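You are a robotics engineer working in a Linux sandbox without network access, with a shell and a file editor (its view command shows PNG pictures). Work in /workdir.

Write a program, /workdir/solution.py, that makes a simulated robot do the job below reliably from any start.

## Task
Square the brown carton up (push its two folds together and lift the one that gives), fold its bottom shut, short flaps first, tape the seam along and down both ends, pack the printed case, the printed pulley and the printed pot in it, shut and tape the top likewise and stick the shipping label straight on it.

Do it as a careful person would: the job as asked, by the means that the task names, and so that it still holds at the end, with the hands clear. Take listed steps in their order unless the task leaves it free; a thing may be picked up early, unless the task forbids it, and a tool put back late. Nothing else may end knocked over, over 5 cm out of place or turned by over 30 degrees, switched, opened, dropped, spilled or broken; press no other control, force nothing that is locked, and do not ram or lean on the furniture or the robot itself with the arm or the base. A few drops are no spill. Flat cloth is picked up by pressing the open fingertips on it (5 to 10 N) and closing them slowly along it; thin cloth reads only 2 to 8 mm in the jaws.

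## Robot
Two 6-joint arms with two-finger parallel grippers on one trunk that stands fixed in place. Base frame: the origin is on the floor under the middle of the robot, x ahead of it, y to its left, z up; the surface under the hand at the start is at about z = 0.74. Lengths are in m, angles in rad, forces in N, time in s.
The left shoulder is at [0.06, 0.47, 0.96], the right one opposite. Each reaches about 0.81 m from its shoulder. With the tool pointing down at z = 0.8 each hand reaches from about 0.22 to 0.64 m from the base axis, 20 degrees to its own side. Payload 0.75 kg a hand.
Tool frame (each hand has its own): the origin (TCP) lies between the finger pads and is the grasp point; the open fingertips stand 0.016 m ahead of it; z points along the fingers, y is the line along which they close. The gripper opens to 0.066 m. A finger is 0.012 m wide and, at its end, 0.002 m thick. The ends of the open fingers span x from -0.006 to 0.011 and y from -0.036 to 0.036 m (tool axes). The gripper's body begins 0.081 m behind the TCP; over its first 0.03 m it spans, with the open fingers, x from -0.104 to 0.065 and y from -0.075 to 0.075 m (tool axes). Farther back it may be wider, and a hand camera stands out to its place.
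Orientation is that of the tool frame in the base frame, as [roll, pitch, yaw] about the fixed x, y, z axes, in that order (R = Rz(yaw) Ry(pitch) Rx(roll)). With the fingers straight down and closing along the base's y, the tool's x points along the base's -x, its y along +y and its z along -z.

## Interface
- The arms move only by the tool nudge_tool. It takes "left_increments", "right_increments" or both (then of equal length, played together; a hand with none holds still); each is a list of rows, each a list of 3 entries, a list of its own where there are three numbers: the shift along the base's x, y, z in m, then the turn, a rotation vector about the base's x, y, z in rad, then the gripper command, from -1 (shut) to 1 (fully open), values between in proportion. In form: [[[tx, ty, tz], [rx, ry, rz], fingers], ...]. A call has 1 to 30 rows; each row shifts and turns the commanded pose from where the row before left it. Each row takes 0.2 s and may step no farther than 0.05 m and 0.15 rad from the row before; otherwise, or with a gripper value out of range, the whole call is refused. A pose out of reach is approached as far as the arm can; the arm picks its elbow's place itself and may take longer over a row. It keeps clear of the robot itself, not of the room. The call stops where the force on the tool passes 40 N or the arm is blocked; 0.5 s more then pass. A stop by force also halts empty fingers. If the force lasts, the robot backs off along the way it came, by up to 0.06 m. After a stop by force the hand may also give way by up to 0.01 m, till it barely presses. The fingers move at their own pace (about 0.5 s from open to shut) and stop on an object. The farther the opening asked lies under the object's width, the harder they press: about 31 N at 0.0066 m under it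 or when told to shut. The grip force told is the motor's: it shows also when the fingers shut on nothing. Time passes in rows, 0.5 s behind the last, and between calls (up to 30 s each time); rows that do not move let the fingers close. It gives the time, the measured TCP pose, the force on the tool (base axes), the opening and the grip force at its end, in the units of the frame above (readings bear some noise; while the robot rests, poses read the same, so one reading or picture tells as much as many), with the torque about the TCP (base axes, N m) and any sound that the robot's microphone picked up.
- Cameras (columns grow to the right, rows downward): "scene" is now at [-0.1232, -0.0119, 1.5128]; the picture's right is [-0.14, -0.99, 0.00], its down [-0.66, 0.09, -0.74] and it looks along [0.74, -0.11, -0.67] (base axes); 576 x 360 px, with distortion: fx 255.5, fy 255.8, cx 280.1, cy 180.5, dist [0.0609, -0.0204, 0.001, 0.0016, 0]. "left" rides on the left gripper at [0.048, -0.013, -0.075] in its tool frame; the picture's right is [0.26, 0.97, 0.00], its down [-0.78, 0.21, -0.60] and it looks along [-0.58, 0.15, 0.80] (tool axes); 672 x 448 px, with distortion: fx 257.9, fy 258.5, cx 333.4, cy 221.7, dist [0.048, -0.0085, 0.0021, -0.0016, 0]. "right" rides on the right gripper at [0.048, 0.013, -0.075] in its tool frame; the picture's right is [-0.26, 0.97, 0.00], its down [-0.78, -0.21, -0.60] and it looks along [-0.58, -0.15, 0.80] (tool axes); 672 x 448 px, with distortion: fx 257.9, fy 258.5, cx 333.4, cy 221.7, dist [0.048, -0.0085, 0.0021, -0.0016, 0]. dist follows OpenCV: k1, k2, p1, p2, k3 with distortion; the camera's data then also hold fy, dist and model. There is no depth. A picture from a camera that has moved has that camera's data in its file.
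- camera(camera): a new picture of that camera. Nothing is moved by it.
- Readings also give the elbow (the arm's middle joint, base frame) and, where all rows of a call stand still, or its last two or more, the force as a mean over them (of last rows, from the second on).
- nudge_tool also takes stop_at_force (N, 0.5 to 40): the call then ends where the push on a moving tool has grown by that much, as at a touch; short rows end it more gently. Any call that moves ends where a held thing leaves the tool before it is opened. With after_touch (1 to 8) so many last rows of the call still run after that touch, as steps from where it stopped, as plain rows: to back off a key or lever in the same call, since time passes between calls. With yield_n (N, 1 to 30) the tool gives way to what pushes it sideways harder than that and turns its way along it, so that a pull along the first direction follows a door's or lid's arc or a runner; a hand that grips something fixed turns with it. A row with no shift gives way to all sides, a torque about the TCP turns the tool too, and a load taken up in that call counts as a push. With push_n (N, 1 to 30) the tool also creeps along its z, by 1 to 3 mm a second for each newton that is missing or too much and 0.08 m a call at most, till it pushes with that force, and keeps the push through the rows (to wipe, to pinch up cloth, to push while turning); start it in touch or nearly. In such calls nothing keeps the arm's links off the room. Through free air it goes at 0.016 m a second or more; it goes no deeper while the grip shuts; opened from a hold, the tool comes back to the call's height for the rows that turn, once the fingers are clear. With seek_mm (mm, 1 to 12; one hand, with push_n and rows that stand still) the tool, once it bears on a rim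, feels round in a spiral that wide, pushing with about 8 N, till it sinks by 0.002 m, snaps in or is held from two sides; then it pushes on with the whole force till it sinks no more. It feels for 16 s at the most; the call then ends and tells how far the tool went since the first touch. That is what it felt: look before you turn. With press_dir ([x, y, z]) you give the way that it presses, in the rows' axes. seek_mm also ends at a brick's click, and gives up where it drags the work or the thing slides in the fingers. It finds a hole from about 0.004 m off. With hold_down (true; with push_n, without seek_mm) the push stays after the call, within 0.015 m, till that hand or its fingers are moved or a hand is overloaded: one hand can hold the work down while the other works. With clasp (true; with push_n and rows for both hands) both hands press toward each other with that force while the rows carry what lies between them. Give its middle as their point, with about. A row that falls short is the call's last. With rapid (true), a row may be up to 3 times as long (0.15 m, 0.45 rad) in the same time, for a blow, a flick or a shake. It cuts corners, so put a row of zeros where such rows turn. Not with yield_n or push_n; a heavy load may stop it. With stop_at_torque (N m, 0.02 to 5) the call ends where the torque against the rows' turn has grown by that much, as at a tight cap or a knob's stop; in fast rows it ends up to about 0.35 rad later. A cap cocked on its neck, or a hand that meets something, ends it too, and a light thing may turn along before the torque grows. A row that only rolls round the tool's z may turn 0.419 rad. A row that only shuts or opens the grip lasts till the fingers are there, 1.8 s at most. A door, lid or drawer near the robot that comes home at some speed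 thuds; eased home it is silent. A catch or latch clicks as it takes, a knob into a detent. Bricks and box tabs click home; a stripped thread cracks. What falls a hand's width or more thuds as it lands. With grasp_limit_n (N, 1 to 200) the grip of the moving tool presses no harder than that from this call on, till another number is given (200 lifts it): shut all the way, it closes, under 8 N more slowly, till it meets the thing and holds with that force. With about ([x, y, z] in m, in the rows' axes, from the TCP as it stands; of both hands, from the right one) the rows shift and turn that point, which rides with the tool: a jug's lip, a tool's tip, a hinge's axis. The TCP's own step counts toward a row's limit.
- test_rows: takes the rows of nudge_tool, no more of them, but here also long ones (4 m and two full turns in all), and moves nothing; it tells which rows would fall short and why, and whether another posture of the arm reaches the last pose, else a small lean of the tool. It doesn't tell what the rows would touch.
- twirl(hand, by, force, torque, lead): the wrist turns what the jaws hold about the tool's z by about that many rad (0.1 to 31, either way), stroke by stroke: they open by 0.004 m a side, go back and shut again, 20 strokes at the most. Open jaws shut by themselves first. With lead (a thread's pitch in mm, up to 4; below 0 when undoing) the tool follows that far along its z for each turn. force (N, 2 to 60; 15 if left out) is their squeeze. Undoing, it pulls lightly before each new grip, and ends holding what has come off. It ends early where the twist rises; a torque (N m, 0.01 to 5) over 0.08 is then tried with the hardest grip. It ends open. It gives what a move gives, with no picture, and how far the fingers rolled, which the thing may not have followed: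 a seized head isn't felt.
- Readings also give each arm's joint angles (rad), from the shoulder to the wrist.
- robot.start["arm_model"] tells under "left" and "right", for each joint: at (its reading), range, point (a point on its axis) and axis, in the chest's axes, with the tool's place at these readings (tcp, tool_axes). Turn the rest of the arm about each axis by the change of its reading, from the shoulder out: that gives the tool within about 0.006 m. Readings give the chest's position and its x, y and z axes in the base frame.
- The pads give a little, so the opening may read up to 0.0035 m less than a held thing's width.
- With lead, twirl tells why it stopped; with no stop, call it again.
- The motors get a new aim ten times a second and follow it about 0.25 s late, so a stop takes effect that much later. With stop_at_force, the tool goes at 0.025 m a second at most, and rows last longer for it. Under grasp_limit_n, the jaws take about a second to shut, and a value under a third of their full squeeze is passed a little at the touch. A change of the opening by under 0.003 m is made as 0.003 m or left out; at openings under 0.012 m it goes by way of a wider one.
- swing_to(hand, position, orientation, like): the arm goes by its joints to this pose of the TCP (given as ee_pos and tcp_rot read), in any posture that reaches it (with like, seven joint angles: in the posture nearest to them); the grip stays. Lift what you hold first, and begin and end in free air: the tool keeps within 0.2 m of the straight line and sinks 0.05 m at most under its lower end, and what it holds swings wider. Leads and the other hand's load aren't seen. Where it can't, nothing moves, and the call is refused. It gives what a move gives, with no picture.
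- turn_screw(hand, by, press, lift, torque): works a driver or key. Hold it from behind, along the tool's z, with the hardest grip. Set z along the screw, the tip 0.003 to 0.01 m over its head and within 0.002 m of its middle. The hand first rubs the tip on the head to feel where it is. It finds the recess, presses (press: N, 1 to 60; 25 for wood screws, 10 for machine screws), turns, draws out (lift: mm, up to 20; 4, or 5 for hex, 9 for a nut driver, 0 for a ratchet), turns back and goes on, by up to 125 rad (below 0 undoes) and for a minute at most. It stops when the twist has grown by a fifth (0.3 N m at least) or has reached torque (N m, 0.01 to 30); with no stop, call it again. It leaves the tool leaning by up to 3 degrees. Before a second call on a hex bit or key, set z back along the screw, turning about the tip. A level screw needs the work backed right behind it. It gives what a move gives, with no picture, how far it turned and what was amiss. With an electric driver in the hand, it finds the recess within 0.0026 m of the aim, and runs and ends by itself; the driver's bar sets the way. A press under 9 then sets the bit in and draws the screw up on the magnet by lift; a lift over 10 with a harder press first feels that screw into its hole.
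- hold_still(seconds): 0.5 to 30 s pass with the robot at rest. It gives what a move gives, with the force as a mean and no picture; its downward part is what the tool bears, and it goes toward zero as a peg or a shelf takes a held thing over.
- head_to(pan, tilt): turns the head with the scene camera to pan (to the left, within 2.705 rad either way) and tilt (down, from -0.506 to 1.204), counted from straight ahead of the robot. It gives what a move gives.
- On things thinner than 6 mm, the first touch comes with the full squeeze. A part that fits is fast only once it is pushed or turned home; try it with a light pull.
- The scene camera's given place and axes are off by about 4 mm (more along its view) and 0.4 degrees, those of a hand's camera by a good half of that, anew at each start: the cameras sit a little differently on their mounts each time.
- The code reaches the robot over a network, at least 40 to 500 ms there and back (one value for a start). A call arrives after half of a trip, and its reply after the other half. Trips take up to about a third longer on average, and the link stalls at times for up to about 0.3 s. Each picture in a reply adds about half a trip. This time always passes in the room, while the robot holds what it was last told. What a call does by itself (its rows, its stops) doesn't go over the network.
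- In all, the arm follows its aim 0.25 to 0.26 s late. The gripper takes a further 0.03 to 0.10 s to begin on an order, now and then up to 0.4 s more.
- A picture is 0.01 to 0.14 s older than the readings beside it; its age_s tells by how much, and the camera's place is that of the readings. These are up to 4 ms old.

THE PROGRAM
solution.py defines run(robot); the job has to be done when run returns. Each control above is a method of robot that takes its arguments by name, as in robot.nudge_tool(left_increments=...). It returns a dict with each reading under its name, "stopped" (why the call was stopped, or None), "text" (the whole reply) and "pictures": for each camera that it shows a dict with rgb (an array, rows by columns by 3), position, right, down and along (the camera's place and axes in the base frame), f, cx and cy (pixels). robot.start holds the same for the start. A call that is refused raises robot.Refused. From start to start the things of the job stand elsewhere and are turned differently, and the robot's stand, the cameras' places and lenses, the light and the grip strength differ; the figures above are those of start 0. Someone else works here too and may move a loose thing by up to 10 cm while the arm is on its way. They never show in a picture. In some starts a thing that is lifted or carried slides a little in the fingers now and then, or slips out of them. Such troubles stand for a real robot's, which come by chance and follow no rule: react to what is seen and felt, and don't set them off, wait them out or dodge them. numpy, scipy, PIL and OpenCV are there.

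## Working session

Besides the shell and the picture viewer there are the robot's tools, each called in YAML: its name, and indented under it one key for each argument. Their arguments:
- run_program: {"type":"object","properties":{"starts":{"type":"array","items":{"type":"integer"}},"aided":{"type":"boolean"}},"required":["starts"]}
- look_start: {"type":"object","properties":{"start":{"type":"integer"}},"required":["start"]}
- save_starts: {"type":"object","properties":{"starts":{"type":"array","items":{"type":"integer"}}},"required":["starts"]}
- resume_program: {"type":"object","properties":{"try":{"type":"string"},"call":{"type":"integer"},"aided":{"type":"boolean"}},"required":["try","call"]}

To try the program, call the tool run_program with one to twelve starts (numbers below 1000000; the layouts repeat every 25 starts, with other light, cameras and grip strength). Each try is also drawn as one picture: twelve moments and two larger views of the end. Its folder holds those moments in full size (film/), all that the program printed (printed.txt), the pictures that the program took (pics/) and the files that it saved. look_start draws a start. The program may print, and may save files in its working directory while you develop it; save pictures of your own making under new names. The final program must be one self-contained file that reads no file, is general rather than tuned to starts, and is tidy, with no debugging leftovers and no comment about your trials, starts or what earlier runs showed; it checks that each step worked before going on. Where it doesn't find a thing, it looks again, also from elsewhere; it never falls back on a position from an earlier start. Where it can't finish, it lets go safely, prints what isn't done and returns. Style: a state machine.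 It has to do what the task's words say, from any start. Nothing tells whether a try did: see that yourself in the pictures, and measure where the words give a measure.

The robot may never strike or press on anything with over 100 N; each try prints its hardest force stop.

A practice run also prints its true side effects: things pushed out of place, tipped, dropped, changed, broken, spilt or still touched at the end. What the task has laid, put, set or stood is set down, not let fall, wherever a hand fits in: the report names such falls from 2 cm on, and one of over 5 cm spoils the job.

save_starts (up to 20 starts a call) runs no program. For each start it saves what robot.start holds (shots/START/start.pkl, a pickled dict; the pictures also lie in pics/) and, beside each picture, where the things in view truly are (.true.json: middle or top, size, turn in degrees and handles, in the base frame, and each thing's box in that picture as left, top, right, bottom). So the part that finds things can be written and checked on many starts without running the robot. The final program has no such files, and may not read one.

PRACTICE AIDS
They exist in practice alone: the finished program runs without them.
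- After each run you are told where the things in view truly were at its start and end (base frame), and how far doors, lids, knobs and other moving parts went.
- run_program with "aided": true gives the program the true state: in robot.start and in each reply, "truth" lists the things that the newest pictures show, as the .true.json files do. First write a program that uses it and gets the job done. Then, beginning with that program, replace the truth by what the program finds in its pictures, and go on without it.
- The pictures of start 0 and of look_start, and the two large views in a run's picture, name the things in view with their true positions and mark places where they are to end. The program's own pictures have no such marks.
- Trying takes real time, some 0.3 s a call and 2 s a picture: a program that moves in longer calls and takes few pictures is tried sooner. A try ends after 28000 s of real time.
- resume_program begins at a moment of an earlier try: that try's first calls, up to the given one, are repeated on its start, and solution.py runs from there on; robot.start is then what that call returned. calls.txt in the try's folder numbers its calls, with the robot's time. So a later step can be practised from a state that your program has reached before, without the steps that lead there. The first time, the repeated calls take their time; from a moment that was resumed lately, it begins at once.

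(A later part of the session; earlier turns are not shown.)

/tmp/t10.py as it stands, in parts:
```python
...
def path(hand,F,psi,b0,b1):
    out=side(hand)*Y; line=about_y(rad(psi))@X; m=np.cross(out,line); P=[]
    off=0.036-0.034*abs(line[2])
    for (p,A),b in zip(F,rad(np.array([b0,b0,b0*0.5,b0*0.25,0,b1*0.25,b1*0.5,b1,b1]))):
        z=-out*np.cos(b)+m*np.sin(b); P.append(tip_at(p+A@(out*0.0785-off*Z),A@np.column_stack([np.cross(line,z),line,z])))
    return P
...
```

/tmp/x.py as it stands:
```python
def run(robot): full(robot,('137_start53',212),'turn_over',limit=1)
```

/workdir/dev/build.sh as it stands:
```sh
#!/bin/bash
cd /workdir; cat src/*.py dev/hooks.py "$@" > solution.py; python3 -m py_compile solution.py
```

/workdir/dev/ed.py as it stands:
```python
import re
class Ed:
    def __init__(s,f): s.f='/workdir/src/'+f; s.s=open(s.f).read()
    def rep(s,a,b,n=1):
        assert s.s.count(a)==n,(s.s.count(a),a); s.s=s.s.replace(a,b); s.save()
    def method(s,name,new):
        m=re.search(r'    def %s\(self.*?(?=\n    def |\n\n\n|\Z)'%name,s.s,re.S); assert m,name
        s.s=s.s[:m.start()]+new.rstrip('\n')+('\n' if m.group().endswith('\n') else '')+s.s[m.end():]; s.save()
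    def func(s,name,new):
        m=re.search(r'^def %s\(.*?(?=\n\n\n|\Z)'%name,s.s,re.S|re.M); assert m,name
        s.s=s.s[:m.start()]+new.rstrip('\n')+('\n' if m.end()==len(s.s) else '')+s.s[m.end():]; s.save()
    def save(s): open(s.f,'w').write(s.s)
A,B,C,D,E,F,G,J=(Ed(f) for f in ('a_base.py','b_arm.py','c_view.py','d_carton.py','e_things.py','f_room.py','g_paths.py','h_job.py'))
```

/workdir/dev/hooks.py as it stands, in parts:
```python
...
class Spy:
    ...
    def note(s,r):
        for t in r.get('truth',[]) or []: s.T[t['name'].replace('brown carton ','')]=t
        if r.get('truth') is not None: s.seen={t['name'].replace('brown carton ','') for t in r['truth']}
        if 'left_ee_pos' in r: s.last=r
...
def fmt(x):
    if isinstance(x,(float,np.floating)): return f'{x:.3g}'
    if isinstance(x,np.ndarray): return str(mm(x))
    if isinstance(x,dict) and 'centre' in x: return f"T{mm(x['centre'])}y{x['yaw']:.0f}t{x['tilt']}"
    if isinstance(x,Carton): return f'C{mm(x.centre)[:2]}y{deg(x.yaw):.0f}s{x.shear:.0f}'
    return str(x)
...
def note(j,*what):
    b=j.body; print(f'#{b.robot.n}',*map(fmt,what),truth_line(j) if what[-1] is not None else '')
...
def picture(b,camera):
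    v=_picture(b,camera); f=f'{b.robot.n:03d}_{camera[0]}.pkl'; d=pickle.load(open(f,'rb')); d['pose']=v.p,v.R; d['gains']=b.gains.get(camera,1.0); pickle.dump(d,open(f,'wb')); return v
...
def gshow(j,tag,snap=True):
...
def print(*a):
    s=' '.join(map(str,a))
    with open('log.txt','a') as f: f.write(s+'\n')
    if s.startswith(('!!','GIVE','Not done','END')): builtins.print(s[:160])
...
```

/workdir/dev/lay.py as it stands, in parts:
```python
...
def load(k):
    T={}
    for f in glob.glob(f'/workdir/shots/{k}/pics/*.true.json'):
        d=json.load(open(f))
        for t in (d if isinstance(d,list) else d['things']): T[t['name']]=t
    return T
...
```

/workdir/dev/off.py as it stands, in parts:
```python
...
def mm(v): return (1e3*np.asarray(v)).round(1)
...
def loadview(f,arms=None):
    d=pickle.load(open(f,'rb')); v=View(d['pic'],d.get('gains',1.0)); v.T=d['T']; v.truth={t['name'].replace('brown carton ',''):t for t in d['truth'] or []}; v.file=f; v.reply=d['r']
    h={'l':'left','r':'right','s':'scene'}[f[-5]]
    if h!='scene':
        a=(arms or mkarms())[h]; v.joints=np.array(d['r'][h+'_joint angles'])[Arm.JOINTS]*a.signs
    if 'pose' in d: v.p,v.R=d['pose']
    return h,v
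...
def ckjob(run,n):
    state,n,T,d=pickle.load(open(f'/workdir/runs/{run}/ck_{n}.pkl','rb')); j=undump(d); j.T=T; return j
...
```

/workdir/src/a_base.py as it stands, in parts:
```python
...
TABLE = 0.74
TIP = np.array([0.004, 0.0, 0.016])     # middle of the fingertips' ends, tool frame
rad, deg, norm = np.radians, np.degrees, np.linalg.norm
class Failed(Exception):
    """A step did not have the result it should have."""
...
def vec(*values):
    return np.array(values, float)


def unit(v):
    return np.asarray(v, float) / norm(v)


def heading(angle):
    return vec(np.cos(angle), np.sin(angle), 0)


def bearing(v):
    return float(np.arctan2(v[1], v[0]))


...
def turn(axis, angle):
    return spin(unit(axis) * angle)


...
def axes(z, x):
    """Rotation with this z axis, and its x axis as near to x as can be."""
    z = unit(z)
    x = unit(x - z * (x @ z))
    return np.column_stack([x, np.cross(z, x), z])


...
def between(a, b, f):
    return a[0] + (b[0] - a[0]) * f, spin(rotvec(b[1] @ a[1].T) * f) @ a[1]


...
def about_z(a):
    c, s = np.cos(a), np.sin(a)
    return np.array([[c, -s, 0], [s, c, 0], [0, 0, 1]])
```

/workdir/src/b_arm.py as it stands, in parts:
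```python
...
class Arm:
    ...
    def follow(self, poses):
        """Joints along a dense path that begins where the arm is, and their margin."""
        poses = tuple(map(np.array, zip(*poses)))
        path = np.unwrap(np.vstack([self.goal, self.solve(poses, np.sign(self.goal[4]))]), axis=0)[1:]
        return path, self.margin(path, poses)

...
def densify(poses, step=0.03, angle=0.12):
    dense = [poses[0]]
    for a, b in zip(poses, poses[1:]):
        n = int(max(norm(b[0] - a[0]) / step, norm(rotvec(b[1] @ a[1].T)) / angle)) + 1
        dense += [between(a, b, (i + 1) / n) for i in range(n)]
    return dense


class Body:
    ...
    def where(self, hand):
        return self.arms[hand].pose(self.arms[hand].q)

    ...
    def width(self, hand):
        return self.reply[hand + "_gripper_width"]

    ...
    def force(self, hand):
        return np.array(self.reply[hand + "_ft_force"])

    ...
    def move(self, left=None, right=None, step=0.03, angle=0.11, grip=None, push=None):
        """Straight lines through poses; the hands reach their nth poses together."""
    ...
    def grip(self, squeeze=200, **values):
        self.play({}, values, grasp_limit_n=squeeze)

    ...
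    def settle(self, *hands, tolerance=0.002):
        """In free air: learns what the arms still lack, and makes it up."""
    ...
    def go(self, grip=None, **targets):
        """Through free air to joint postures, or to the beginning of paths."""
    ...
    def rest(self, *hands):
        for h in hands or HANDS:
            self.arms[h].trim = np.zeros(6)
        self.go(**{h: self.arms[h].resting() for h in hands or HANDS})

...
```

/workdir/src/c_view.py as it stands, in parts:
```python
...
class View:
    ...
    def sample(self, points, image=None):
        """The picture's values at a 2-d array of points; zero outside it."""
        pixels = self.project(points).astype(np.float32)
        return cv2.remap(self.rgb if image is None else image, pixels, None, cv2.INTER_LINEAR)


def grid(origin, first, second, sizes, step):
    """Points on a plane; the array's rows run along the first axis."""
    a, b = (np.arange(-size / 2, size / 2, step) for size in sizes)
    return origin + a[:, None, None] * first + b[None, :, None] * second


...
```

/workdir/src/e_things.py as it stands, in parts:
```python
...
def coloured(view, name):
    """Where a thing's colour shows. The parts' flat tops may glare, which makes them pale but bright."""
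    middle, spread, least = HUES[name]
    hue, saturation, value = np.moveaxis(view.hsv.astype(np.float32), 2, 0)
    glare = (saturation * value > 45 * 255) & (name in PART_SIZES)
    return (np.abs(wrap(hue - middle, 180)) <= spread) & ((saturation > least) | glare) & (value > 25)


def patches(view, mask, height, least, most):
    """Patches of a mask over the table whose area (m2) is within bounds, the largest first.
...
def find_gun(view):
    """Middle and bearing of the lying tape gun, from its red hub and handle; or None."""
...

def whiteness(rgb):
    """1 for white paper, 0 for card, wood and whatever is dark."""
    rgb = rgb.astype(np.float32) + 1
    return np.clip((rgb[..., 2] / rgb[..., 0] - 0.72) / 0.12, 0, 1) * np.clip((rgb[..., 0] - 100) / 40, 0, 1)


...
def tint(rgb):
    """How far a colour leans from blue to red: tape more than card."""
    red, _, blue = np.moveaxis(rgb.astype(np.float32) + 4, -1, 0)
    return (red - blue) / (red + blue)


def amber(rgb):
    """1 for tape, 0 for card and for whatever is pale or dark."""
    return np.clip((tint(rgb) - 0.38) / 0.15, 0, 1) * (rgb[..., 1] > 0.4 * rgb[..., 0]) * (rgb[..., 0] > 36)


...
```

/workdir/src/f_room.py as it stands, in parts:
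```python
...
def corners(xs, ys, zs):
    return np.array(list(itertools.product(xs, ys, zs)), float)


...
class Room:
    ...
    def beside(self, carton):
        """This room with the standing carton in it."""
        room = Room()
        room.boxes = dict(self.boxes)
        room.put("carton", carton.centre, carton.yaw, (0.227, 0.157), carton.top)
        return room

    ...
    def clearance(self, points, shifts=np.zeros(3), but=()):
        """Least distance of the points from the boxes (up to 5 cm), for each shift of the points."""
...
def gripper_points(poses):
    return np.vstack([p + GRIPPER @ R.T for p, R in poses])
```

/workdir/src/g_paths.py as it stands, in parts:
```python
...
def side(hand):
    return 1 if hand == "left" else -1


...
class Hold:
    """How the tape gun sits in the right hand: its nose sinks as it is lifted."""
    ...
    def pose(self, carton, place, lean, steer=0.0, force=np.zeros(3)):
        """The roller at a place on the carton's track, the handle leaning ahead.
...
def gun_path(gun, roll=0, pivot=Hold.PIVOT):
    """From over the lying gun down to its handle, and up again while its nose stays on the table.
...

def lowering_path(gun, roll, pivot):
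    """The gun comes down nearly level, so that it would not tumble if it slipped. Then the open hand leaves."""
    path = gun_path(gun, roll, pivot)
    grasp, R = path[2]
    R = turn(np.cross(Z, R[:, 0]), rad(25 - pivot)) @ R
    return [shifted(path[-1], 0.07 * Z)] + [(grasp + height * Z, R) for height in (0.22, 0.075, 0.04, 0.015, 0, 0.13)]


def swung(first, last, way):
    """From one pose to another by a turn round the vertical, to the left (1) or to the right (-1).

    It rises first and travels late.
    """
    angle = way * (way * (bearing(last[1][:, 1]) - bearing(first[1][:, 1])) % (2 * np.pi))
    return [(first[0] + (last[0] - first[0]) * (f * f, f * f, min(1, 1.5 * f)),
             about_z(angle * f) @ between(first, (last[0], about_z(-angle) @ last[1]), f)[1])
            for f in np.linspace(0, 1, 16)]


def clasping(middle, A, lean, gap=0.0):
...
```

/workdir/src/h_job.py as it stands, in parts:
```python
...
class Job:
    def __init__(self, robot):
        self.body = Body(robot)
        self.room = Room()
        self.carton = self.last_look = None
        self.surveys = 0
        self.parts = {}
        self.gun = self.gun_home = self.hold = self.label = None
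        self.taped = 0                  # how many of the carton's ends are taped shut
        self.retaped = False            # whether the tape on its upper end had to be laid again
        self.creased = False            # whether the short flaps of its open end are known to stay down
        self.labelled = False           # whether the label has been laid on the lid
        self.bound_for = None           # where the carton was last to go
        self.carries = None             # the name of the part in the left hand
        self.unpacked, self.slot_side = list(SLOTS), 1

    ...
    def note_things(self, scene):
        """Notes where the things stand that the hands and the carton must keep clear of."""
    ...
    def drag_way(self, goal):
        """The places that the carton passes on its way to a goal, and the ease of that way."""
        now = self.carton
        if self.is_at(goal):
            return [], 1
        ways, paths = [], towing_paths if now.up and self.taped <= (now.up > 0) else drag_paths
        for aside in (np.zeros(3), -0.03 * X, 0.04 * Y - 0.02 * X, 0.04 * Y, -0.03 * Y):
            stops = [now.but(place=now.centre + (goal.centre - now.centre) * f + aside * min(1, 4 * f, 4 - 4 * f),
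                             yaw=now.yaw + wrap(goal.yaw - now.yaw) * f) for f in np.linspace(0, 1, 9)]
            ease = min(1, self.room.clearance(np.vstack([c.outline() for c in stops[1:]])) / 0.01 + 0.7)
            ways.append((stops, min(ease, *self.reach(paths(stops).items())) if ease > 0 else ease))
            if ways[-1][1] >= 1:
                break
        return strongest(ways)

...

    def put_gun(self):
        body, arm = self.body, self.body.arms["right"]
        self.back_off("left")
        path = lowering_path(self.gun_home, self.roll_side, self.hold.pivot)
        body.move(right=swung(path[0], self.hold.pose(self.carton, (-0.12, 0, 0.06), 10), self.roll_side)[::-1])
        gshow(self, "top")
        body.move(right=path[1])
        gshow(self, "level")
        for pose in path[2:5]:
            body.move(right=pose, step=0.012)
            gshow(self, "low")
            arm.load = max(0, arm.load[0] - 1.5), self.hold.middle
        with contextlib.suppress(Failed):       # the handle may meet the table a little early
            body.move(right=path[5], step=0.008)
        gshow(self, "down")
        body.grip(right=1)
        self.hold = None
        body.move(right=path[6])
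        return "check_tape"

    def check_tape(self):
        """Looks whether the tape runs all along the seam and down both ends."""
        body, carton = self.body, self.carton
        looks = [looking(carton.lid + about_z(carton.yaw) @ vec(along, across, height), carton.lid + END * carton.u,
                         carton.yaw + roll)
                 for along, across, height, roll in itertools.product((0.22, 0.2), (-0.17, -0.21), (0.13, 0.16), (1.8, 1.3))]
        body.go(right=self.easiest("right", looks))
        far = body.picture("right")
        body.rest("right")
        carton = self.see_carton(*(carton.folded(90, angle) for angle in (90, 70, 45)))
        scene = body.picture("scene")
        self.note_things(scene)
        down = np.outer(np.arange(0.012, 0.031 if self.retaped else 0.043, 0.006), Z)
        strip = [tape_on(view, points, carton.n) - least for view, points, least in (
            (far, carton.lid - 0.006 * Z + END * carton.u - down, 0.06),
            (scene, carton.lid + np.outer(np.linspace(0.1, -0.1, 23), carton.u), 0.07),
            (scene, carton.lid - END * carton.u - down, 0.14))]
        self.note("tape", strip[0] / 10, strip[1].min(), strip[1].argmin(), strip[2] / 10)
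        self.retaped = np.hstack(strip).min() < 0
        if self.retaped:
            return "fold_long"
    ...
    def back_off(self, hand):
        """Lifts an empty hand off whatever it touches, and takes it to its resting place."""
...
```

View /tmp/v.png

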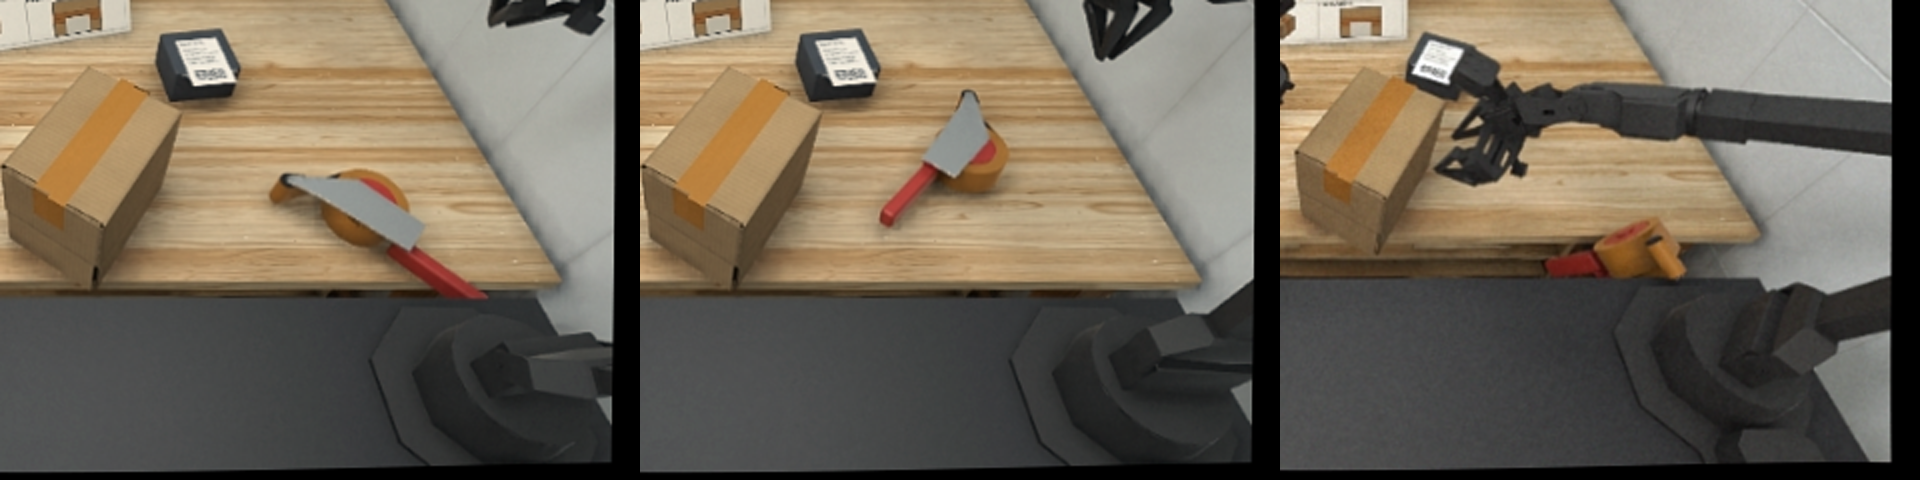

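```bash
cd /workdir; cat > /tmp/a.py <<'E'
exec(open('/workdir/dev/off.py').read())
import re
GUN=np.vstack([corners([0.16],[-0.065,-0.035],[-0.029,0.029]),corners([-0.015,0.085],[-0.04,0.06],[-0.029,0.029]),corners([-0.156],[-0.016],[0])])-Hold.GRASP
def lowering(gun,roll,pivot,hang):
    grasp,R=gun_path(gun,roll)[2]
    return [(grasp+h*Z,turn(np.cross(Z,R[:,0]),rad(lean))@R) for h,lean in ((0.13,hang-pivot),(0.08,hang-pivot),(0.04,-20),(0.015,-14),(0,-10))]
def sw(first,last,way,k):
    angle = way * (way * (bearing(last[1][:, 1]) - bearing(first[1][:, 1])) % (2 * np.pi))
    return [(first[0] + (last[0] - first[0]) * (f * f, f * f, 1-(1-f)**k),
             about_z(angle * f) @ between(first, (last[0], about_z(-angle) @ last[1]), f)[1])
            for f in np.linspace(0, 1, 16)],angle
seen=set()
for run in sorted(glob.glob('/workdir/runs/13[3-7]_start*')):
    L=open(run+'/log.txt').read()
    for n in re.findall(r'== #(\d+) t=\d+ put_gun',L)[:2]:
        j=ckjob(os.path.basename(run),n); k=int(run.split('start')[-1])%25
        if (k,j.taped) in seen or not j.hold: continue
        seen.add((k,j.taped)); arm=j.body.arms['right']; room=j.room.beside(j.carton)
        o=f'{k:2d} {j.taped} side{j.roll_side:+.0f} g{mm(j.gun_home[0])[:2].round()} y{deg(j.gun_home[1]):.0f}'
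        for kk in (2,3):
            low=lowering(j.gun_home,j.roll_side,j.hold.pivot,25)
            s,ang=sw(low[0],j.hold.pose(j.carton,(-0.12,0,0.06),10),j.roll_side,kk); s=s[::-1]
            d=densify([arm.pose()]+s+low[1:]); q,m=arm.follow(d)
            gp=np.vstack([p+GUN@j.hold.R.T@R.T for p,R in densify(s[2:])])
            o+=f' | a{deg(ang):.0f} m{m:.2f} q5min{np.abs(q[:,4]).min():.2f} gun{room.clearance(gp,but=("gun handle","gun roll","gun roller"))*1e3:.0f} z{gp[:,2].min():.3f} gr{room.clearance(gripper_points(low),but=("gun handle","gun roll","gun roller"))*1e3:.0f}'
        print(o)
E
OMP_NUM_THREADS=1 python3 /tmp/a.py
```

```text
12 0 side+1 g[ 434. -514.] y0 | a240 m0.12 q5min0.22 gun35 z0.779 gr50 | a240 m0.12 q5min0.22 gun41 z0.779 gr50
12 1 side+1 g[ 434. -514.] y0 | a239 m0.12 q5min0.22 gun33 z0.779 gr50 | a239 m0.12 q5min0.22 gun38 z0.779 gr50
13 0 side-1 g[ 432. -459.] y-5 | a-108 m0.11 q5min0.21 gun40 z0.779 gr50 | a-108 m0.11 q5min0.21 gun47 z0.779 gr50
13 1 side-1 g[ 432. -459.] y-5 | a-110 m0.11 q5min0.21 gun37 z0.779 gr50 | a-110 m0.11 q5min0.21 gun41 z0.779 gr50
14 0 side-1 g[ 502. -420.] y0 | a-117 m0.20 q5min0.31 gun37 z0.779 gr50 | a-117 m0.20 q5min0.31 gun42 z0.779 gr50
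14 1 side-1 g[ 502. -420.] y0 | a-114 m0.20 q5min0.31 gun35 z0.779 gr50 | a-114 m0.20 q5min0.31 gun40 z0.779 gr50
16 0 side+1 g[ 441. -522.] y14 | a227 m0.25 q5min0.35 gun25 z0.779 gr50 | a227 m0.25 q5min0.35 gun38 z0.779 gr50
16 1 side+1 g[ 441. -522.] y14 | a227 m0.25 q5min0.35 gun21 z0.779 gr50 | a227 m0.25 q5min0.35 gun26 z0.779 gr50
17 0 side+1 g[ 568. -388.] y6 | a216 m-0.15 q5min0.24 gun21 z0.779 gr50 | a216 m-0.32 q5min0.24 gun39 z0.779 gr50
18 0 side-1 g[ 477. -379.] y-11 | a-104 m0.26 q5min0.36 gun31 z0.779 gr50 | a-104 m0.26 q5min0.36 gun39 z0.779 gr50
 7 0 side+1 g[ 504. -519.] y19 | a226 m0.23 q5min0.45 gun38 z0.779 gr50 | a226 m0.23 q5min0.45 gun44 z0.779 gr50
 7 1 side+1 g[ 504. -519.] y19 | a219 m0.34 q5min0.45 gun32 z0.779 gr50 | a219 m0.34 q5min0.45 gun37 z0.779 gr50
19 0 side-1 g[ 449. -273.] y3 | a-124 m0.17 q5min0.38 gun25 z0.779 gr45 | a-124 m0.17 q5min0.38 gun27 z0.779 gr45
19 1 side-1 g[ 449. -273.] y3 | a-124 m0.28 q5min0.38 gun30 z0.779 gr50 | a-124 m0.28 q5min0.38 gun35 z0.779 gr50
20 0 side+1 g[ 452. -458.] y-1 | a231 m-0.05 q5min0.17 gun40 z0.779 gr50 | a231 m-0.05 q5min0.17 gun49 z0.779 gr50
20 1 side+1 g[ 452. -458.] y-1 | a230 m0.14 q5min0.24 gun31 z0.779 gr50 | a230 m0.14 q5min0.24 gun36 z0.779 gr50
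21 0 side-1 g[ 440. -450.] y-13 | a-104 m0.15 q5min0.25 gun33 z0.779 gr50 | a-104 m0.15 q5min0.25 gun40 z0.779 gr50
21 1 side-1 g[ 440. -450.] y-13 | a-105 m0.15 q5min0.25 gun35 z0.779 gr50 | a-105 m0.15 q5min0.25 gun40 z0.779 gr50
22 0 side-1 g[ 470. -433.] y-9 | a-106 m0.17 q5min0.27 gun32 z0.779 gr50 | a-106 m0.17 q5min0.27 gun39 z0.779 gr50
22 1 side-1 g[ 470. -433.] y-9 | a-116 m0.17 q5min0.27 gun29 z0.779 gr50 | a-116 m0.17 q5min0.27 gun34 z0.779 gr50
23 0 side+1 g[ 444. -415.] y3 | a226 m0.09 q5min0.23 gun37 z0.779 gr50 | a226 m0.09 q5min0.23 gun41 z0.779 gr50
23 1 side+1 g[ 444. -415.] y3 | a223 m0.13 q5min0.23 gun35 z0.779 gr50 | a223 m0.13 q5min0.23 gun41 z0.779 gr50
 5 0 side+1 g[ 458. -333.] y19 | a219 m0.18 q5min0.28 gun-10 z0.779 gr50 | a219 m0.18 q5min0.28 gun13 z0.779 gr50
18 1 side-1 g[ 475. -377.] y-11 | a-108 m0.26 q5min0.36 gun31 z0.779 gr50 | a-108 m0.26 q5min0.36 gun38 z0.779 gr50
15 0 side-1 g[ 550. -375.] y0 | a-126 m0.09 q5min0.39 gun40 z0.779 gr50 | a-126 m-0.02 q5min0.39 gun44 z0.779 gr50
15 1 side-1 g[ 550. -375.] y0 | a-121 m0.18 q5min0.40 gun33 z0.779 gr50 | a-121 m0.18 q5min0.40 gun39 z0.779 gr50
 1 0 side+1 g[ 491. -477.] y-1 | a231 m0.19 q5min0.29 gun30 z0.779 gr50 | a231 m0.19 q5min0.29 gun38 z0.779 gr50
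 1 1 side+1 g[ 491. -477.] y-1 | a233 m0.19 q5min0.29 gun33 z0.779 gr50 | a233 m0.19 q5min0.29 gun39 z0.779 gr50
24 0 side+1 g[ 495. -561.] y18 | a218 m0.37 q5min0.49 gun45 z0.779 gr50 | a218 m0.27 q5min0.49 gun45 z0.779 gr50
24 1 side+1 g[ 495. -561.] y18 | a218 m0.39 q5min0.49 gun39 z0.779 gr50 | a218 m0.39 q5min0.49 gun42 z0.779 gr50
 0 0 side+1 g[ 481. -508.] y-1 | a240 m0.18 q5min0.28 gun29 z0.779 gr50 | a240 m0.18 q5min0.28 gun34 z0.779 gr50
 0 1 side+1 g[ 481. -508.] y-1 | a239 m0.18 q5min0.28 gun27 z0.779 gr50 | a239 m0.18 q5min0.28 gun35 z0.779 gr50
 2 0 side-1 g[ 470. -419.] y-1 | a-116 m0.16 q5min0.26 gun32 z0.779 gr50 | a-116 m0.16 q5min0.26 gun39 z0.779 gr50
 2 1 side-1 g[ 470. -419.] y-1 | a-114 m0.16 q5min0.26 gun34 z0.779 gr50 | a-114 m0.16 q5min0.26 gun40 z0.779 gr50
 3 0 side+1 g[ 453. -473.] y10 | a227 m0.02 q5min0.25 gun38 z0.779 gr50 | a227 m0.02 q5min0.25 gun46 z0.779 gr50
10 0 side+1 g[ 480. -434.] y6 | a227 m0.18 q5min0.28 gun29 z0.779 gr50 | a227 m0.18 q5min0.28 gun38 z0.779 gr50
```

```bash
cd /workdir; python3 - <<'E'
s=open('/tmp/a.py').read()
s=s.replace("(f * f, f * f, 1-(1-f)**k)","(f * f, f * f, 1-(1-f)**k[0])").replace("last[1]), f)[1])","last[1]), f**k[1])[1])")
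s=s.replace("for kk in (2,3):","for kk in ((2,1),(2.5,1.5),(3,2),(2.5,2)):").replace("j.hold.pivot,25)","j.hold.pivot,30)")
s=s.replace('''o+=f' | a{deg(ang):.0f} m{m:.2f} q5min{np.abs(q[:,4]).min():.2f} gun{room.clearance(gp,but=("gun handle","gun roll","gun roller"))*1e3:.0f} z{gp[:,2].min():.3f} gr{room.clearance(gripper_points(low),but=("gun handle","gun roll","gun roller"))*1e3:.0f}\'''',
'''RES.setdefault(kk,[]).append((m,np.abs(q[:,4]).min(),room.clearance(gp,but=("gun handle","gun roll","gun roller")),k))''').replace("seen=set()","seen=set(); RES={}").replace("        print(o)","")
s+='''
for kk,r in RES.items():
    r=np.array(r); print(kk,'m',np.sort(r[:,0])[:5],r[r[:,0].argsort()[:5],3],'q5',r[:,1].min().round(2),'gun',mm(np.sort(r[:,2])[:4]))
'''
open('/tmp/a.py','w').write(s)
E
OMP_NUM_THREADS=1 python3 /tmp/a.py
```

```text
(2, 1) m [-0.11 -0.05  0.02  0.09  0.09] [17. 20.  3. 15. 23.] q5 0.21 gun [-11.3  17.6  24.4  26.3]
(2.5, 1.5) m [-0.35 -0.05 -0.05  0.02  0.09] [17. 15. 20.  3. 23.] q5 0.21 gun [ 1.4 24.9 27.4 30.1]
(3, 2) m [-0.51 -0.2  -0.06 -0.03  0.02] [17. 15. 20. 19.  3.] q5 0.21 gun [ 7.8 27.4 29.9 35.6]
(2.5, 2) m [-0.46 -0.15 -0.05  0.    0.02] [17. 15. 20. 19.  3.] q5 0.21 gun [-2.7 22.7 27.4 33.3]
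```

```bash
cd /workdir; sed -i 's/for kk in ((2,1),(2.5,1.5),(3,2),(2.5,2)):/for kk in ((3,0.7),(2.5,0.7),(3,0.5),(2.5,0.5),(2,0.5),(2.5,1)):/' /tmp/a.py; OMP_NUM_THREADS=1 python3 /tmp/a.py
```

```text
(3, 0.7) m [-0.19 -0.05  0.02  0.06  0.09] [17. 20.  3. 15. 23.] q5 0.21 gun [ 5.2 27.4 28.1 33.1]
(2.5, 0.7) m [-0.12 -0.05  0.02  0.09  0.09] [17. 20.  3. 15. 23.] q5 0.21 gun [ 5.2 18.1 27.4 29.1]
(3, 0.5) m [-0.14 -0.05  0.02  0.09  0.09] [17. 20.  3. 15. 23.] q5 0.21 gun [22.7 25.6 27.4 33. ]
(2.5, 0.5) m [-0.05 -0.05  0.02  0.09  0.09] [20. 17.  3. 15. 23.] q5 0.21 gun [22.7 25.6 27.4 29.9]
(2, 0.5) m [-0.05  0.01  0.02  0.09  0.09] [20. 17.  3. 15. 23.] q5 0.21 gun [20.8 21.5 22.7 25.3]
(2.5, 1) m [-0.21 -0.05  0.02  0.06  0.09] [17. 20.  3. 15. 23.] q5 0.21 gun [-2.8 27.4 30.  31.5]
```

```bash
cd /workdir; cat > /tmp/e.py <<'E'
exec(open('/workdir/dev/ed.py').read())
E.rep('''def whiteness(rgb):''','''def find_upturned_gun(view):
    """A place on the handle of a gun that lies with its grey plate up, and the bearing of its nose; or None."""
    for points in patches(view, coloured(view, "gun"), TABLE + 0.03, 0.0012, 0.005):
        spread, lines = np.linalg.eigh(np.cov(points.T))
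        for way in (lines[:, -1], -lines[:, -1]) * (np.sqrt(spread[-1]) > 0.022):
            neck = points.mean(0) + np.percentile((points - points.mean(0)) @ way, 98) * way
            rgb = view.sample(grid(neck + 0.07 * way + 0.02 * Z, way, np.cross(Z, way), (0.1, 0.1), 0.004))
            if amber(rgb).mean() > 0.1 and (np.abs(tint(rgb)) < 0.1).mean() > 0.25:
                return neck - 0.07 * way - 0.005 * Z, bearing(way)
    return None


def whiteness(rgb):''')
G.func('lowering_path','''def lowering_path(gun, roll, pivot):
    """The gun comes down nearly level, so that it would not tumble if it slipped. Then the open hand leaves."""
    grasp, R = gun_path(gun, roll)[2]
    return [(grasp + height * Z, turn(np.cross(Z, R[:, 0]), -rad(lean)) @ R) for height, lean in (
        (0.135, pivot - 30), (0.09, pivot - 30), (0.05, 18), (0.02, 13), (0, 10), (0.13, 10))]


def righting_paths(upturned, gun):
    """The upturned gun is hoisted till it hangs from the pads, and laid over its nose onto its other side."""
    (grasp, yaw), (home, R) = upturned, gun_path(gun)[2]
    way, length = R[:, 0], 0.265
    hoist = [(grasp + ahead * heading(yaw) + height * Z, axes(-Z, -heading(yaw)))
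             for ahead, height in ((0, 0.13), (0, 0.045), (0, 0), (0.02, 0.1), (0.1, 0.28))]
    lay = [(home + (0.22 - length * np.cos(rad(hang))) * way + (length * np.sin(rad(hang)) + height) * Z,
            turn(np.cross(Z, way), -rad(lean)) @ R)
           for hang, height, lean in ((80, 0.02, 35), (70, -0.02, 38), (55, -0.02, 35), (40, -0.02, 28), (25, -0.015, 20),
                                      (10, -0.01, 13), (0, 0, 10), (0, 0.13, 10))]
    return hoist, lay
''')
G.rep('''    It rises first and travels late.
''','''    It tilts and rises first, and travels late.
''')
G.rep('''between(first, (last[0], about_z(-angle) @ last[1]), f)[1])''','''between(first, (last[0], about_z(-angle) @ last[1]), f ** 0.5)[1])''')
J.method('put_gun','''    def put_gun(self):
        body, arm = self.body, self.body.arms["right"]
        self.back_off("left")
        path = lowering_path(self.gun_home, self.roll_side, self.hold.pivot)
        body.move(right=swung(path[0], self.hold.pose(self.carton, (-0.12, 0, 0.06), 10), self.roll_side)[::-1])
        gshow(self, "top")
        for pose in path[1:4]:
            body.move(right=pose, step=0.012)
            gshow(self, "low")
            arm.load = max(0, arm.load[0] - 1.5), self.hold.middle
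        with contextlib.suppress(Failed):       # the handle may meet the table a little early
            body.move(right=path[4], step=0.008)
        gshow(self, "down")
        body.grip(right=1)
        self.hold = None
        body.move(right=path[5])
        return "check_tape"

    def right_gun(self):
        """Turns over a tape gun that has fallen on its back, and lays it where it was found."""
        body, arm = self.body, self.body.arms["right"]
        self.rightings += 1
        hoist, lay = righting_paths(find_upturned_gun(body.picture("scene")), self.gun_home)
        body.go(grip=dict(right=1), right=hoist)
        body.move(right=hoist[1])
        body.settle("right")
        body.move(right=hoist[2], step=0.012)
        body.grip(right=-1, squeeze=14)
        self.note("gun width", body.width("right"), body.robot.T["red tape gun"], body.where("right")[0], None)
        if not 0.018 < body.width("right") < 0.04:
            raise Failed("the tape gun is not in the fingers")
        arm.load = Hold.WEIGHT, TIP
        body.move(right=hoist[3:], step=0.015)
        body.grip(right=-1)
        gshow2(self)
        body.go(right=lay)
        gshow2(self)
        arm.load = 0.0, TIP
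        for pose in lay[1:-1]:
            body.move(right=pose, step=0.012)
            gshow2(self)
        body.grip(right=1)
        body.move(right=lay[-1])
        body.rest("right")
        return "take_stock"
''')
J.rep('''        now = self.carton
        self.note_things(self.body.picture("scene"))
''','''        now, scene = self.carton, self.body.picture("scene")
        self.note_things(scene)
        if self.gun_home and self.rightings < 4 and not find_gun(scene) and find_upturned_gun(scene):
            return "right_gun"
''')
J.rep("self.surveys = 0\n","self.surveys = self.rightings = 0\n")
E
python3 /tmp/e.py; cat >> dev/hooks.py <<'E'
def gshow2(j):
    b=j.body; b.picture('scene'); G=b.robot.T['red tape gun']; p,R=b.where('right'); d=vec(*G['centre'])-vec(*G['handles'][0]); 
    print(f'#{b.robot.n} tcp{mm(p)}',fmt(G),'dir',unit(d).round(2),'in tool',(unit(d)@R).round(2),'w%.1f'%(1e3*b.width('right')),b.force('right').round())
E
cat > /tmp/a.py <<'E'
exec(open('/workdir/dev/off.py').read())
import random
for f in ('137_start53/227_s.pkl','138_start53/218_s.pkl','137_start60/305_s.pkl'):
    h,v=loadview('/workdir/runs/'+f); r=find_upturned_gun(v); print(f,find_gun(v),r and (mm(r[0]),deg(r[1])),v.truth['red tape gun'])
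for run in ('108_start1','112_start16'):
    for f in sorted(glob.glob(f'/workdir/runs/{run}/*_s.pkl')):
        h,v=loadview(f); t=v.truth.get('red tape gun')
        if t and t['tilt']>120:
            r=find_upturned_gun(v); print(f,find_gun(v),r and (mm(r[0]),deg(r[1])),t); break
n=0;bad=0
for run in sorted(glob.glob('/workdir/runs/13[4-7]_start*')):
    fs=sorted(glob.glob(run+'/0[0-9]*_s.pkl'))[1:3]
    for f in fs:
        h,v=loadview(f); n+=1
        if find_upturned_gun(v): print('false',f)
print(n)
E
OMP_NUM_THREADS=1 python3 /tmp/a.py
```

```text
Traceback (most recent call last):
  File "/tmp/a.py", line 4, in <module>
    h,v=loadview('/workdir/runs/'+f); r=find_upturned_gun(v); print(f,find_gun(v),r and (mm(r[0]),deg(r[1])),v.truth['red tape gun'])
                                        ~~~~~~~~~~~~~~~~~^^^
  File "/workdir/src/e_things.py", line 80, in find_upturned_gun
    for way in (lines[:, -1], -lines[:, -1]) * (np.sqrt(spread[-1]) > 0.022):
               ~~~~~~~~~~~~~~~~~~~~~~~~~~~~~~^~~~~~~~~~~~~~~~~~~~~~~~~~~~~~~
TypeError: can't multiply sequence by non-int of type 'numpy.bool'
```

```bash
cd /workdir; python3 - <<'E'
exec(open('/workdir/dev/ed.py').read())
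E.rep("(lines[:, -1], -lines[:, -1]) * (np.sqrt(spread[-1]) > 0.022):","(lines[:, -1], -lines[:, -1]) if np.sqrt(spread[-1]) > 0.022 else ():")
E
OMP_NUM_THREADS=1 python3 /tmp/a.py
```

```text
137_start53/227_s.pkl None (array([ 237.8, -540.5,  765. ]), np.float64(50.01717847647961)) {'name': 'red tape gun', 'centre': [0.318, -0.499, 0.767], 'size': [0.307, 0.125, 0.058], 'yaw': 46.0, 'tilt': 174, 'foot_top_z': [0.721, 0.812], 'handles': [[0.24, -0.553, 0.758]]}
138_start53/218_s.pkl None None {'name': 'red tape gun', 'centre': [0.425, -0.411, 0.777], 'size': [0.307, 0.125, 0.058], 'yaw': -46.0, 'tilt': 164, 'foot_top_z': [0.728, 0.825], 'handles': [[0.372, -0.333, 0.769]]}
137_start60/305_s.pkl None None {'name': 'red tape gun', 'centre': [0.259, -0.473, 0.744], 'size': [0.307, 0.125, 0.058], 'yaw': -149.0, 'tilt': 68, 'foot_top_z': [0.591, 0.897], 'handles': [[0.281, -0.439, 0.658]]}
false /workdir/runs/136_start45/034_s.pkl
false /workdir/runs/137_start53/035_s.pkl
32
```

```bash
cd /workdir; cat > /tmp/a.py <<'E'
exec(open('/workdir/dev/off.py').read())
def dbg(view):
    for points in patches(view, coloured(view, "gun"), TABLE + 0.03, 0.0012, 0.005):
        spread, lines = np.linalg.eigh(np.cov(points.T))
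        for way in (lines[:, -1], -lines[:, -1]):
            neck = points.mean(0) + np.percentile((points - points.mean(0)) @ way, 98) * way
            rgb = view.sample(grid(neck + 0.07 * way + 0.02 * Z, way, np.cross(Z, way), (0.1, 0.1), 0.004))
            print('  ',mm(np.sqrt(spread[-1])),mm(neck),round(deg(bearing(way))),amber(rgb).mean().round(2),(np.abs(tint(rgb)) < 0.1).mean().round(2),((np.abs(tint(rgb)) < 0.1)&(rgb[...,1]>90)).mean().round(2), np.median(rgb[np.abs(tint(rgb))<0.1],0) if (np.abs(tint(rgb))<0.1).any() else '')
for f in ['137_start53/227_s.pkl','137_start53/228_s.pkl','138_start53/218_s.pkl','136_start45/034_s.pkl','137_start53/035_s.pkl']+[f[14:] for f in sorted(glob.glob('/workdir/runs/138_start53/*_s.pkl'))[-2:]]:
    h,v=loadview('/workdir/runs/'+f); print(f,find_gun(v) is not None,v.truth.get('red tape gun')); dbg(v)
E
OMP_NUM_THREADS=1 python3 /tmp/a.py 2>&1 | cut -c1-220
```

```text
137_start53/227_s.pkl False {'name': 'red tape gun', 'centre': [0.318, -0.499, 0.767], 'size': [0.307, 0.125, 0.058], 'yaw': 46.0, 'tilt': 174, 'foot_top_z': [0.721, 0.812], 'handles': [[0.24, -0.553, 0.758]]}
   29.7 [ 212.5 -570.6  770. ] -130 0.0 0.94 0.22 [54. 55. 54.]
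   29.7 [ 282.8 -486.9  770. ] 50 0.22 0.5 0.5 [146. 151. 147.]
137_start53/228_s.pkl False {'name': 'red tape gun', 'centre': [0.318, -0.499, 0.767], 'size': [0.307, 0.125, 0.058], 'yaw': 46.0, 'tilt': 174, 'foot_top_z': [0.721, 0.812], 'handles': [[0.24, -0.553, 0.758]]}
   29.7 [ 212.7 -570.8  770. ] -130 0.0 0.94 0.23 [54. 55. 54.]
   29.7 [ 282.5 -486.6  770. ] 50 0.21 0.5 0.5 [146. 151. 147.]
138_start53/218_s.pkl False {'name': 'red tape gun', 'centre': [0.425, -0.411, 0.777], 'size': [0.307, 0.125, 0.058], 'yaw': -46.0, 'tilt': 164, 'foot_top_z': [0.728, 0.825], 'handles': [[0.372, -0.333, 0.769]]}
   41.5 [ 331.2 -285.8  770. ] 135 0.0 0.0 0.0 
   41.5 [ 428.5 -384.3  770. ] -45 0.03 0.58 0.58 [143. 147. 144.]
136_start45/034_s.pkl False {'name': 'red tape gun', 'centre': [0.444, -0.451, 0.769], 'size': [0.307, 0.125, 0.058], 'yaw': 0.0, 'tilt': 0, 'foot_top_z': [0.74, 0.798], 'handles': [[0.351, -0.469, 0.769]]}
   39.8 [ 293.6 -473.1  770. ] 178 0.0 0.24 0.0 [45. 46. 46.]
   39.8 [ 426.4 -477.7  770. ] -2 0.1 0.64 0.0 [32. 30. 28.]
137_start53/035_s.pkl False None
   38.4 [ 297.6 -506.3  770. ] -171 0.02 0.24 0.0 [46. 47. 47.]
   38.4 [ 425.7 -486.   770. ] 9 0.1 0.59 0.0 [33. 31. 29.]
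138_start53/234_s.pkl False {'name': 'red tape gun', 'centre': [0.432, -0.392, 0.767], 'size': [0.307, 0.125, 0.058], 'yaw': -44.0, 'tilt': 176, 'foot_top_z': [0.727, 0.808], 'handles': [[0.376, -0.315, 0.761]]}
   40.4 [ 330.6 -261.7  770. ] 137 0.0 0.0 0.0 
   40.4 [ 429.1 -353.6  770. ] -43 0.03 0.6 0.6 [149. 153. 149.]
138_start53/235_s.pkl False {'name': 'red tape gun', 'centre': [0.432, -0.392, 0.767], 'size': [0.307, 0.125, 0.058], 'yaw': -44.0, 'tilt': 176, 'foot_top_z': [0.727, 0.808], 'handles': [[0.376, -0.315, 0.761]]}
   40.2 [ 330.5 -261.9  770. ] 137 0.0 0.0 0.0 
   40.2 [ 428.7 -352.9  770. ] -43 0.03 0.6 0.6 [149. 153. 150.]
```

```bash
cd /workdir; python3 - <<'E'
exec(open('/workdir/dev/ed.py').read())
E.rep("(0.1, 0.1), 0.004))\n            if amber(rgb).mean() > 0.1 and (np.abs(tint(rgb)) < 0.1).mean() > 0.25:","(0.1, 0.15), 0.004))\n            if amber(rgb).mean() > 0.04 and ((np.abs(tint(rgb)) < 0.1) & (rgb[..., 1] > 85)).mean() > 0.22:")
E
sed -i 's/(0.1, 0.1)/(0.1, 0.15)/' /tmp/a.py; OMP_NUM_THREADS=1 python3 /tmp/a.py 2>&1 | cut -c1-120 | grep -v pkl; grep "==" runs/138_start53/log.txt | head; grep "==" runs/137_start60/log.txt | sed -n 8,16p
echo "def run(robot): full(robot,('137_start53',226),'fold_long',limit=1)" > /tmp/x.py; dev/build.sh /tmp/x.py
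```

```text
   29.7 [ 212.5 -570.6  770. ] -130 0.0 0.88 0.24 [60.  61.  59.5]
   29.7 [ 282.8 -486.9  770. ] 50 0.16 0.39 0.39 [146. 150. 146.]
   29.7 [ 212.7 -570.8  770. ] -130 0.0 0.88 0.24 [60. 61. 59.]
   29.7 [ 282.5 -486.6  770. ] 50 0.16 0.39 0.39 [146. 150. 146.]
   41.5 [ 331.2 -285.8  770. ] 135 0.0 0.01 0.0 [61.  60.5 56. ]
   41.5 [ 428.5 -384.3  770. ] -45 0.12 0.39 0.39 [143. 147. 144.]
   39.8 [ 293.6 -473.1  770. ] 178 0.0 0.24 0.0 [46. 46. 46.]
   39.8 [ 426.4 -477.7  770. ] -2 0.11 0.61 0.0 [32. 30. 28.]
   38.4 [ 297.6 -506.3  770. ] -171 0.02 0.25 0.0 [48. 49. 49.]
   38.4 [ 425.7 -486.   770. ] 9 0.09 0.59 0.0 [33. 31. 29.]
   40.4 [ 330.6 -261.7  770. ] 137 0.0 0.01 0.0 [67.5 67.5 65. ]
   40.4 [ 429.1 -353.6  770. ] -43 0.11 0.38 0.38 [149. 153. 150.]
   40.2 [ 330.5 -261.9  770. ] 137 0.0 0.01 0.0 [67. 66. 64.]
   40.2 [ 428.7 -352.9  770. ] -43 0.1 0.38 0.38 [149. 153. 150.]
== #219 t=354 recover
== #228 t=370 take_stock
== #230 t=370 check_tape
== #235 t=383 turn_over
== #141 t=279 aim_gun
== #146 t=282 tape_first_half
== #190 t=327 tape_second_half
== #222 t=370 put_gun
== #227 t=391 recover
== #236 t=407 take_stock
== #238 t=407 fold_long
== #256 t=444 take_gun
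== #259 t=451 recover
```

resume_program:
  try: "runs/137_start53"
  call: 226
  aided: true

```text
start 53: the program ran to its end; ended at 385 s after 7 calls; force stops 0; side effects: pc gun is still touched; picture: runs/139_start53/film.png
truly, at the start (base frame, m): brown carton middle [0.469, 0.002, 0.742], turned -108.0 degrees; printed case middle [0.505, 0.244, 0.763], turned 46.0 degrees; brown carton inside top [0.426, 0.015, 0.818], turned -108.0 degrees; printed pulley middle [0.444, 0.317, 0.764], turned 40.0 degrees; printed pot middle [0.383, 0.389, 0.769], turned 40.0 degrees; shipping label middle [0.625, -0.279, 0.815], turned -83.0 degrees; parts board middle [0.444, 0.317, 0.744], turned 40.0 degrees; brown carton back bottom flap middle [0.338, -0.114, 0.751], turned to 0.0 degrees (shut 90.0, open 0.0); brown carton front bottom flap middle [0.384, 0.029, 0.742], turned to 0.0 degrees (shut 90.0, open 0.0); brown carton back wall middle [0.423, -0.141, 0.751], turned to 178.0 degrees (shut 90.0, open 0.0); brown carton left bottom flap middle [0.398, 0.061, 0.748], turned to 0.0 degrees (shut 90.0, open 0.0); brown carton left wall middle [0.479, 0.035, 0.748], turned to 2.0 degrees (shut 90.0, open 0.0); brown carton back top flap middle [0.507, -0.168, 0.751], turned to 0.0 degrees (shut 90.0, open 0.0); brown carton front top flap middle [0.553, -0.026, 0.742], turned to 0.0 degrees (shut 90.0, open 0.0); brown carton left top flap middle [0.56, 0.009, 0.748], turned to 0.0 degrees (shut 90.0, open 0.0)
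truly, at the end (base frame, m): brown carton middle [0.32, -0.127, 0.866], turned -33.0 degrees; printed case middle [0.505, 0.244, 0.763], turned 46.0 degrees; brown carton inside top [0.362, -0.063, 0.911], turned -33.0 degrees; printed pulley middle [0.444, 0.317, 0.764], turned 40.0 degrees; printed pot middle [0.383, 0.389, 0.769], turned 40.0 degrees; shipping label middle [0.625, -0.279, 0.815], turned -83.0 degrees; red tape gun middle [0.294, -0.469, 1.09], turned 176.0 degrees; brown carton front bottom flap middle [0.341, -0.095, 0.917], turned to 90.3 degrees (shut 90.0, open 0.0); brown carton right bottom flap middle [0.428, -0.104, 0.912], turned to 91.3 degrees (shut 90.0, open 0.0); parts board middle [0.444, 0.317, 0.744], turned 40.0 degrees
truly, parts that move: brown carton back bottom flap turns from 90 (shut) to 0 (open) degrees: 0 at the start, 0 to 90.4 on the way, 90.3 at the end; brown carton front bottom flap turns from 90 (shut) to 0 (open) degrees: 0 at the start, 0 to 90.3 on the way, 90.3 at the end; brown carton back wall turns from 90 (shut) to 0 (open) degrees: 178 at the start, 92.5 to 178 on the way, 92.5 at the end; brown carton left bottom flap turns from 90 (shut) to 0 (open) degrees: 0 at the start, 0 to 91.1 on the way, 91.1 at the end; brown carton left wall turns from 90 (shut) to 0 (open) degrees: 2 at the start, 2 to 87.5 on the way, 87.5 at the end; brown carton back top flap turns from 90 (shut) to 0 (open) degrees: 0 at the start, 0 to 2.2 on the way, 2.1 at the end; brown carton front top flap turns from 90 (shut) to 0 (open) degrees: 0 at the start, 0 to 1.1 on the way, 1.1 at the end; brown carton left top flap turns from 90 (shut) to 0 (open) degrees: 0 at the start, 0 to 0 on the way, 0 at the end
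END fold_long
```

```bash
cd /workdir; cat runs/139_start53/log.txt | cut -c1-200; tail -12 runs/139_start53/calls.txt | cut -c1-200
```

```text
#227 feeder [ 629 -273  815] 1.56 None 
#228 see C[370 -61]y-33s86 0.497 
#228 see C[370 -61]y-33s86 0.502 
== #228 t=368 check_tape
#232 see C[370 -61]y-33s86 0.495 
#232 see C[370 -61]y-33s86 0.495 
#233 feeder [ 629 -273  815] 1.56 None 
#233 tape [-7 -8 -6 -5 -5 -3] 0.164 20 [16 14 14 13 14 14] 
== #233 t=382 fold_long
END fold_long
222 358.8 s swing_to
223 360.1 s nudge_tool
224 361.0 s nudge_tool
225 367.1 s nudge_tool
226 368.1 s swing_to
227 368.3 s camera
228 369.3 s camera
229 378.6 s nudge_tool
230 378.8 s camera
231 382.0 s nudge_tool
232 382.2 s camera
233 384.7 s camera
```

```bash
cd /workdir; echo "def run(robot): full(robot,('137_start53',212),'turn_over',limit=1)" > /tmp/x.py; dev/build.sh /tmp/x.py
```

```text
(no output)
```

resume_program:
  try: "runs/137_start53"
  call: 212
  aided: true

```text
start 53: the program ran to its end; ended at 380 s after 22 calls; force stops 0; side effects: none; picture: runs/140_start53/film.png
truly, at the start (base frame, m): brown carton middle [0.469, 0.002, 0.742], turned -108.0 degrees; printed case middle [0.505, 0.244, 0.763], turned 46.0 degrees; brown carton inside top [0.426, 0.015, 0.818], turned -108.0 degrees; printed pulley middle [0.444, 0.317, 0.764], turned 40.0 degrees; printed pot middle [0.383, 0.389, 0.769], turned 40.0 degrees; shipping label middle [0.625, -0.279, 0.815], turned -83.0 degrees; parts board middle [0.444, 0.317, 0.744], turned 40.0 degrees; brown carton back bottom flap middle [0.338, -0.114, 0.751], turned to 0.0 degrees (shut 90.0, open 0.0); brown carton front bottom flap middle [0.384, 0.029, 0.742], turned to 0.0 degrees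 (shut 90.0, open 0.0); brown carton back wall middle [0.423, -0.141, 0.751], turned to 178.0 degrees (shut 90.0, open 0.0); brown carton left bottom flap middle [0.398, 0.061, 0.748], turned to 0.0 degrees (shut 90.0, open 0.0); brown carton left wall middle [0.479, 0.035, 0.748], turned to 2.0 degrees (shut 90.0, open 0.0); brown carton back top flap middle [0.507, -0.168, 0.751], turned to 0.0 degrees (shut 90.0, open 0.0); brown carton front top flap middle [0.553, -0.026, 0.742], turned to 0.0 degrees (shut 90.0, open 0.0); brown carton left top flap middle [0.56, 0.009, 0.748], turned to 0.0 degrees (shut 90.0, open 0.0)
truly, at the end (base frame, m): brown carton middle [0.32, -0.127, 0.866], turned -33.0 degrees; printed case middle [0.505, 0.244, 0.763], turned 46.0 degrees; brown carton inside top [0.362, -0.063, 0.911], turned -33.0 degrees; printed pulley middle [0.444, 0.317, 0.764], turned 40.0 degrees; printed pot middle [0.383, 0.389, 0.769], turned 40.0 degrees; shipping label middle [0.625, -0.279, 0.815], turned -83.0 degrees; red tape gun middle [0.452, -0.476, 0.769], turned 9.0 degrees; brown carton front bottom flap middle [0.341, -0.095, 0.917], turned to 90.3 degrees (shut 90.0, open 0.0); brown carton right bottom flap middle [0.428, -0.104, 0.912], turned to 91.3 degrees (shut 90.0, open 0.0)
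truly, parts that move: brown carton back bottom flap turns from 90 (shut) to 0 (open) degrees: 0 at the start, 0 to 90.4 on the way, 90.3 at the end; brown carton front bottom flap turns from 90 (shut) to 0 (open) degrees: 0 at the start, 0 to 90.3 on the way, 90.3 at the end; brown carton back wall turns from 90 (shut) to 0 (open) degrees: 178 at the start, 92.5 to 178 on the way, 92.5 at the end; brown carton left bottom flap turns from 90 (shut) to 0 (open) degrees: 0 at the start, 0 to 91.1 on the way, 91.1 at the end; brown carton left wall turns from 90 (shut) to 0 (open) degrees: 2 at the start, 2 to 87.5 on the way, 87.5 at the end; brown carton back top flap turns from 90 (shut) to 0 (open) degrees: 0 at the start, 0 to 2.2 on the way, 2 at the end; brown carton front top flap turns from 90 (shut) to 0 (open) degrees: 0 at the start, 0 to 1.1 on the way, 1.1 at the end; brown carton left top flap turns from 90 (shut) to 0 (open) degrees: 0 at the start, 0 to 0 on the way, 0 at the end
END turn_over
```

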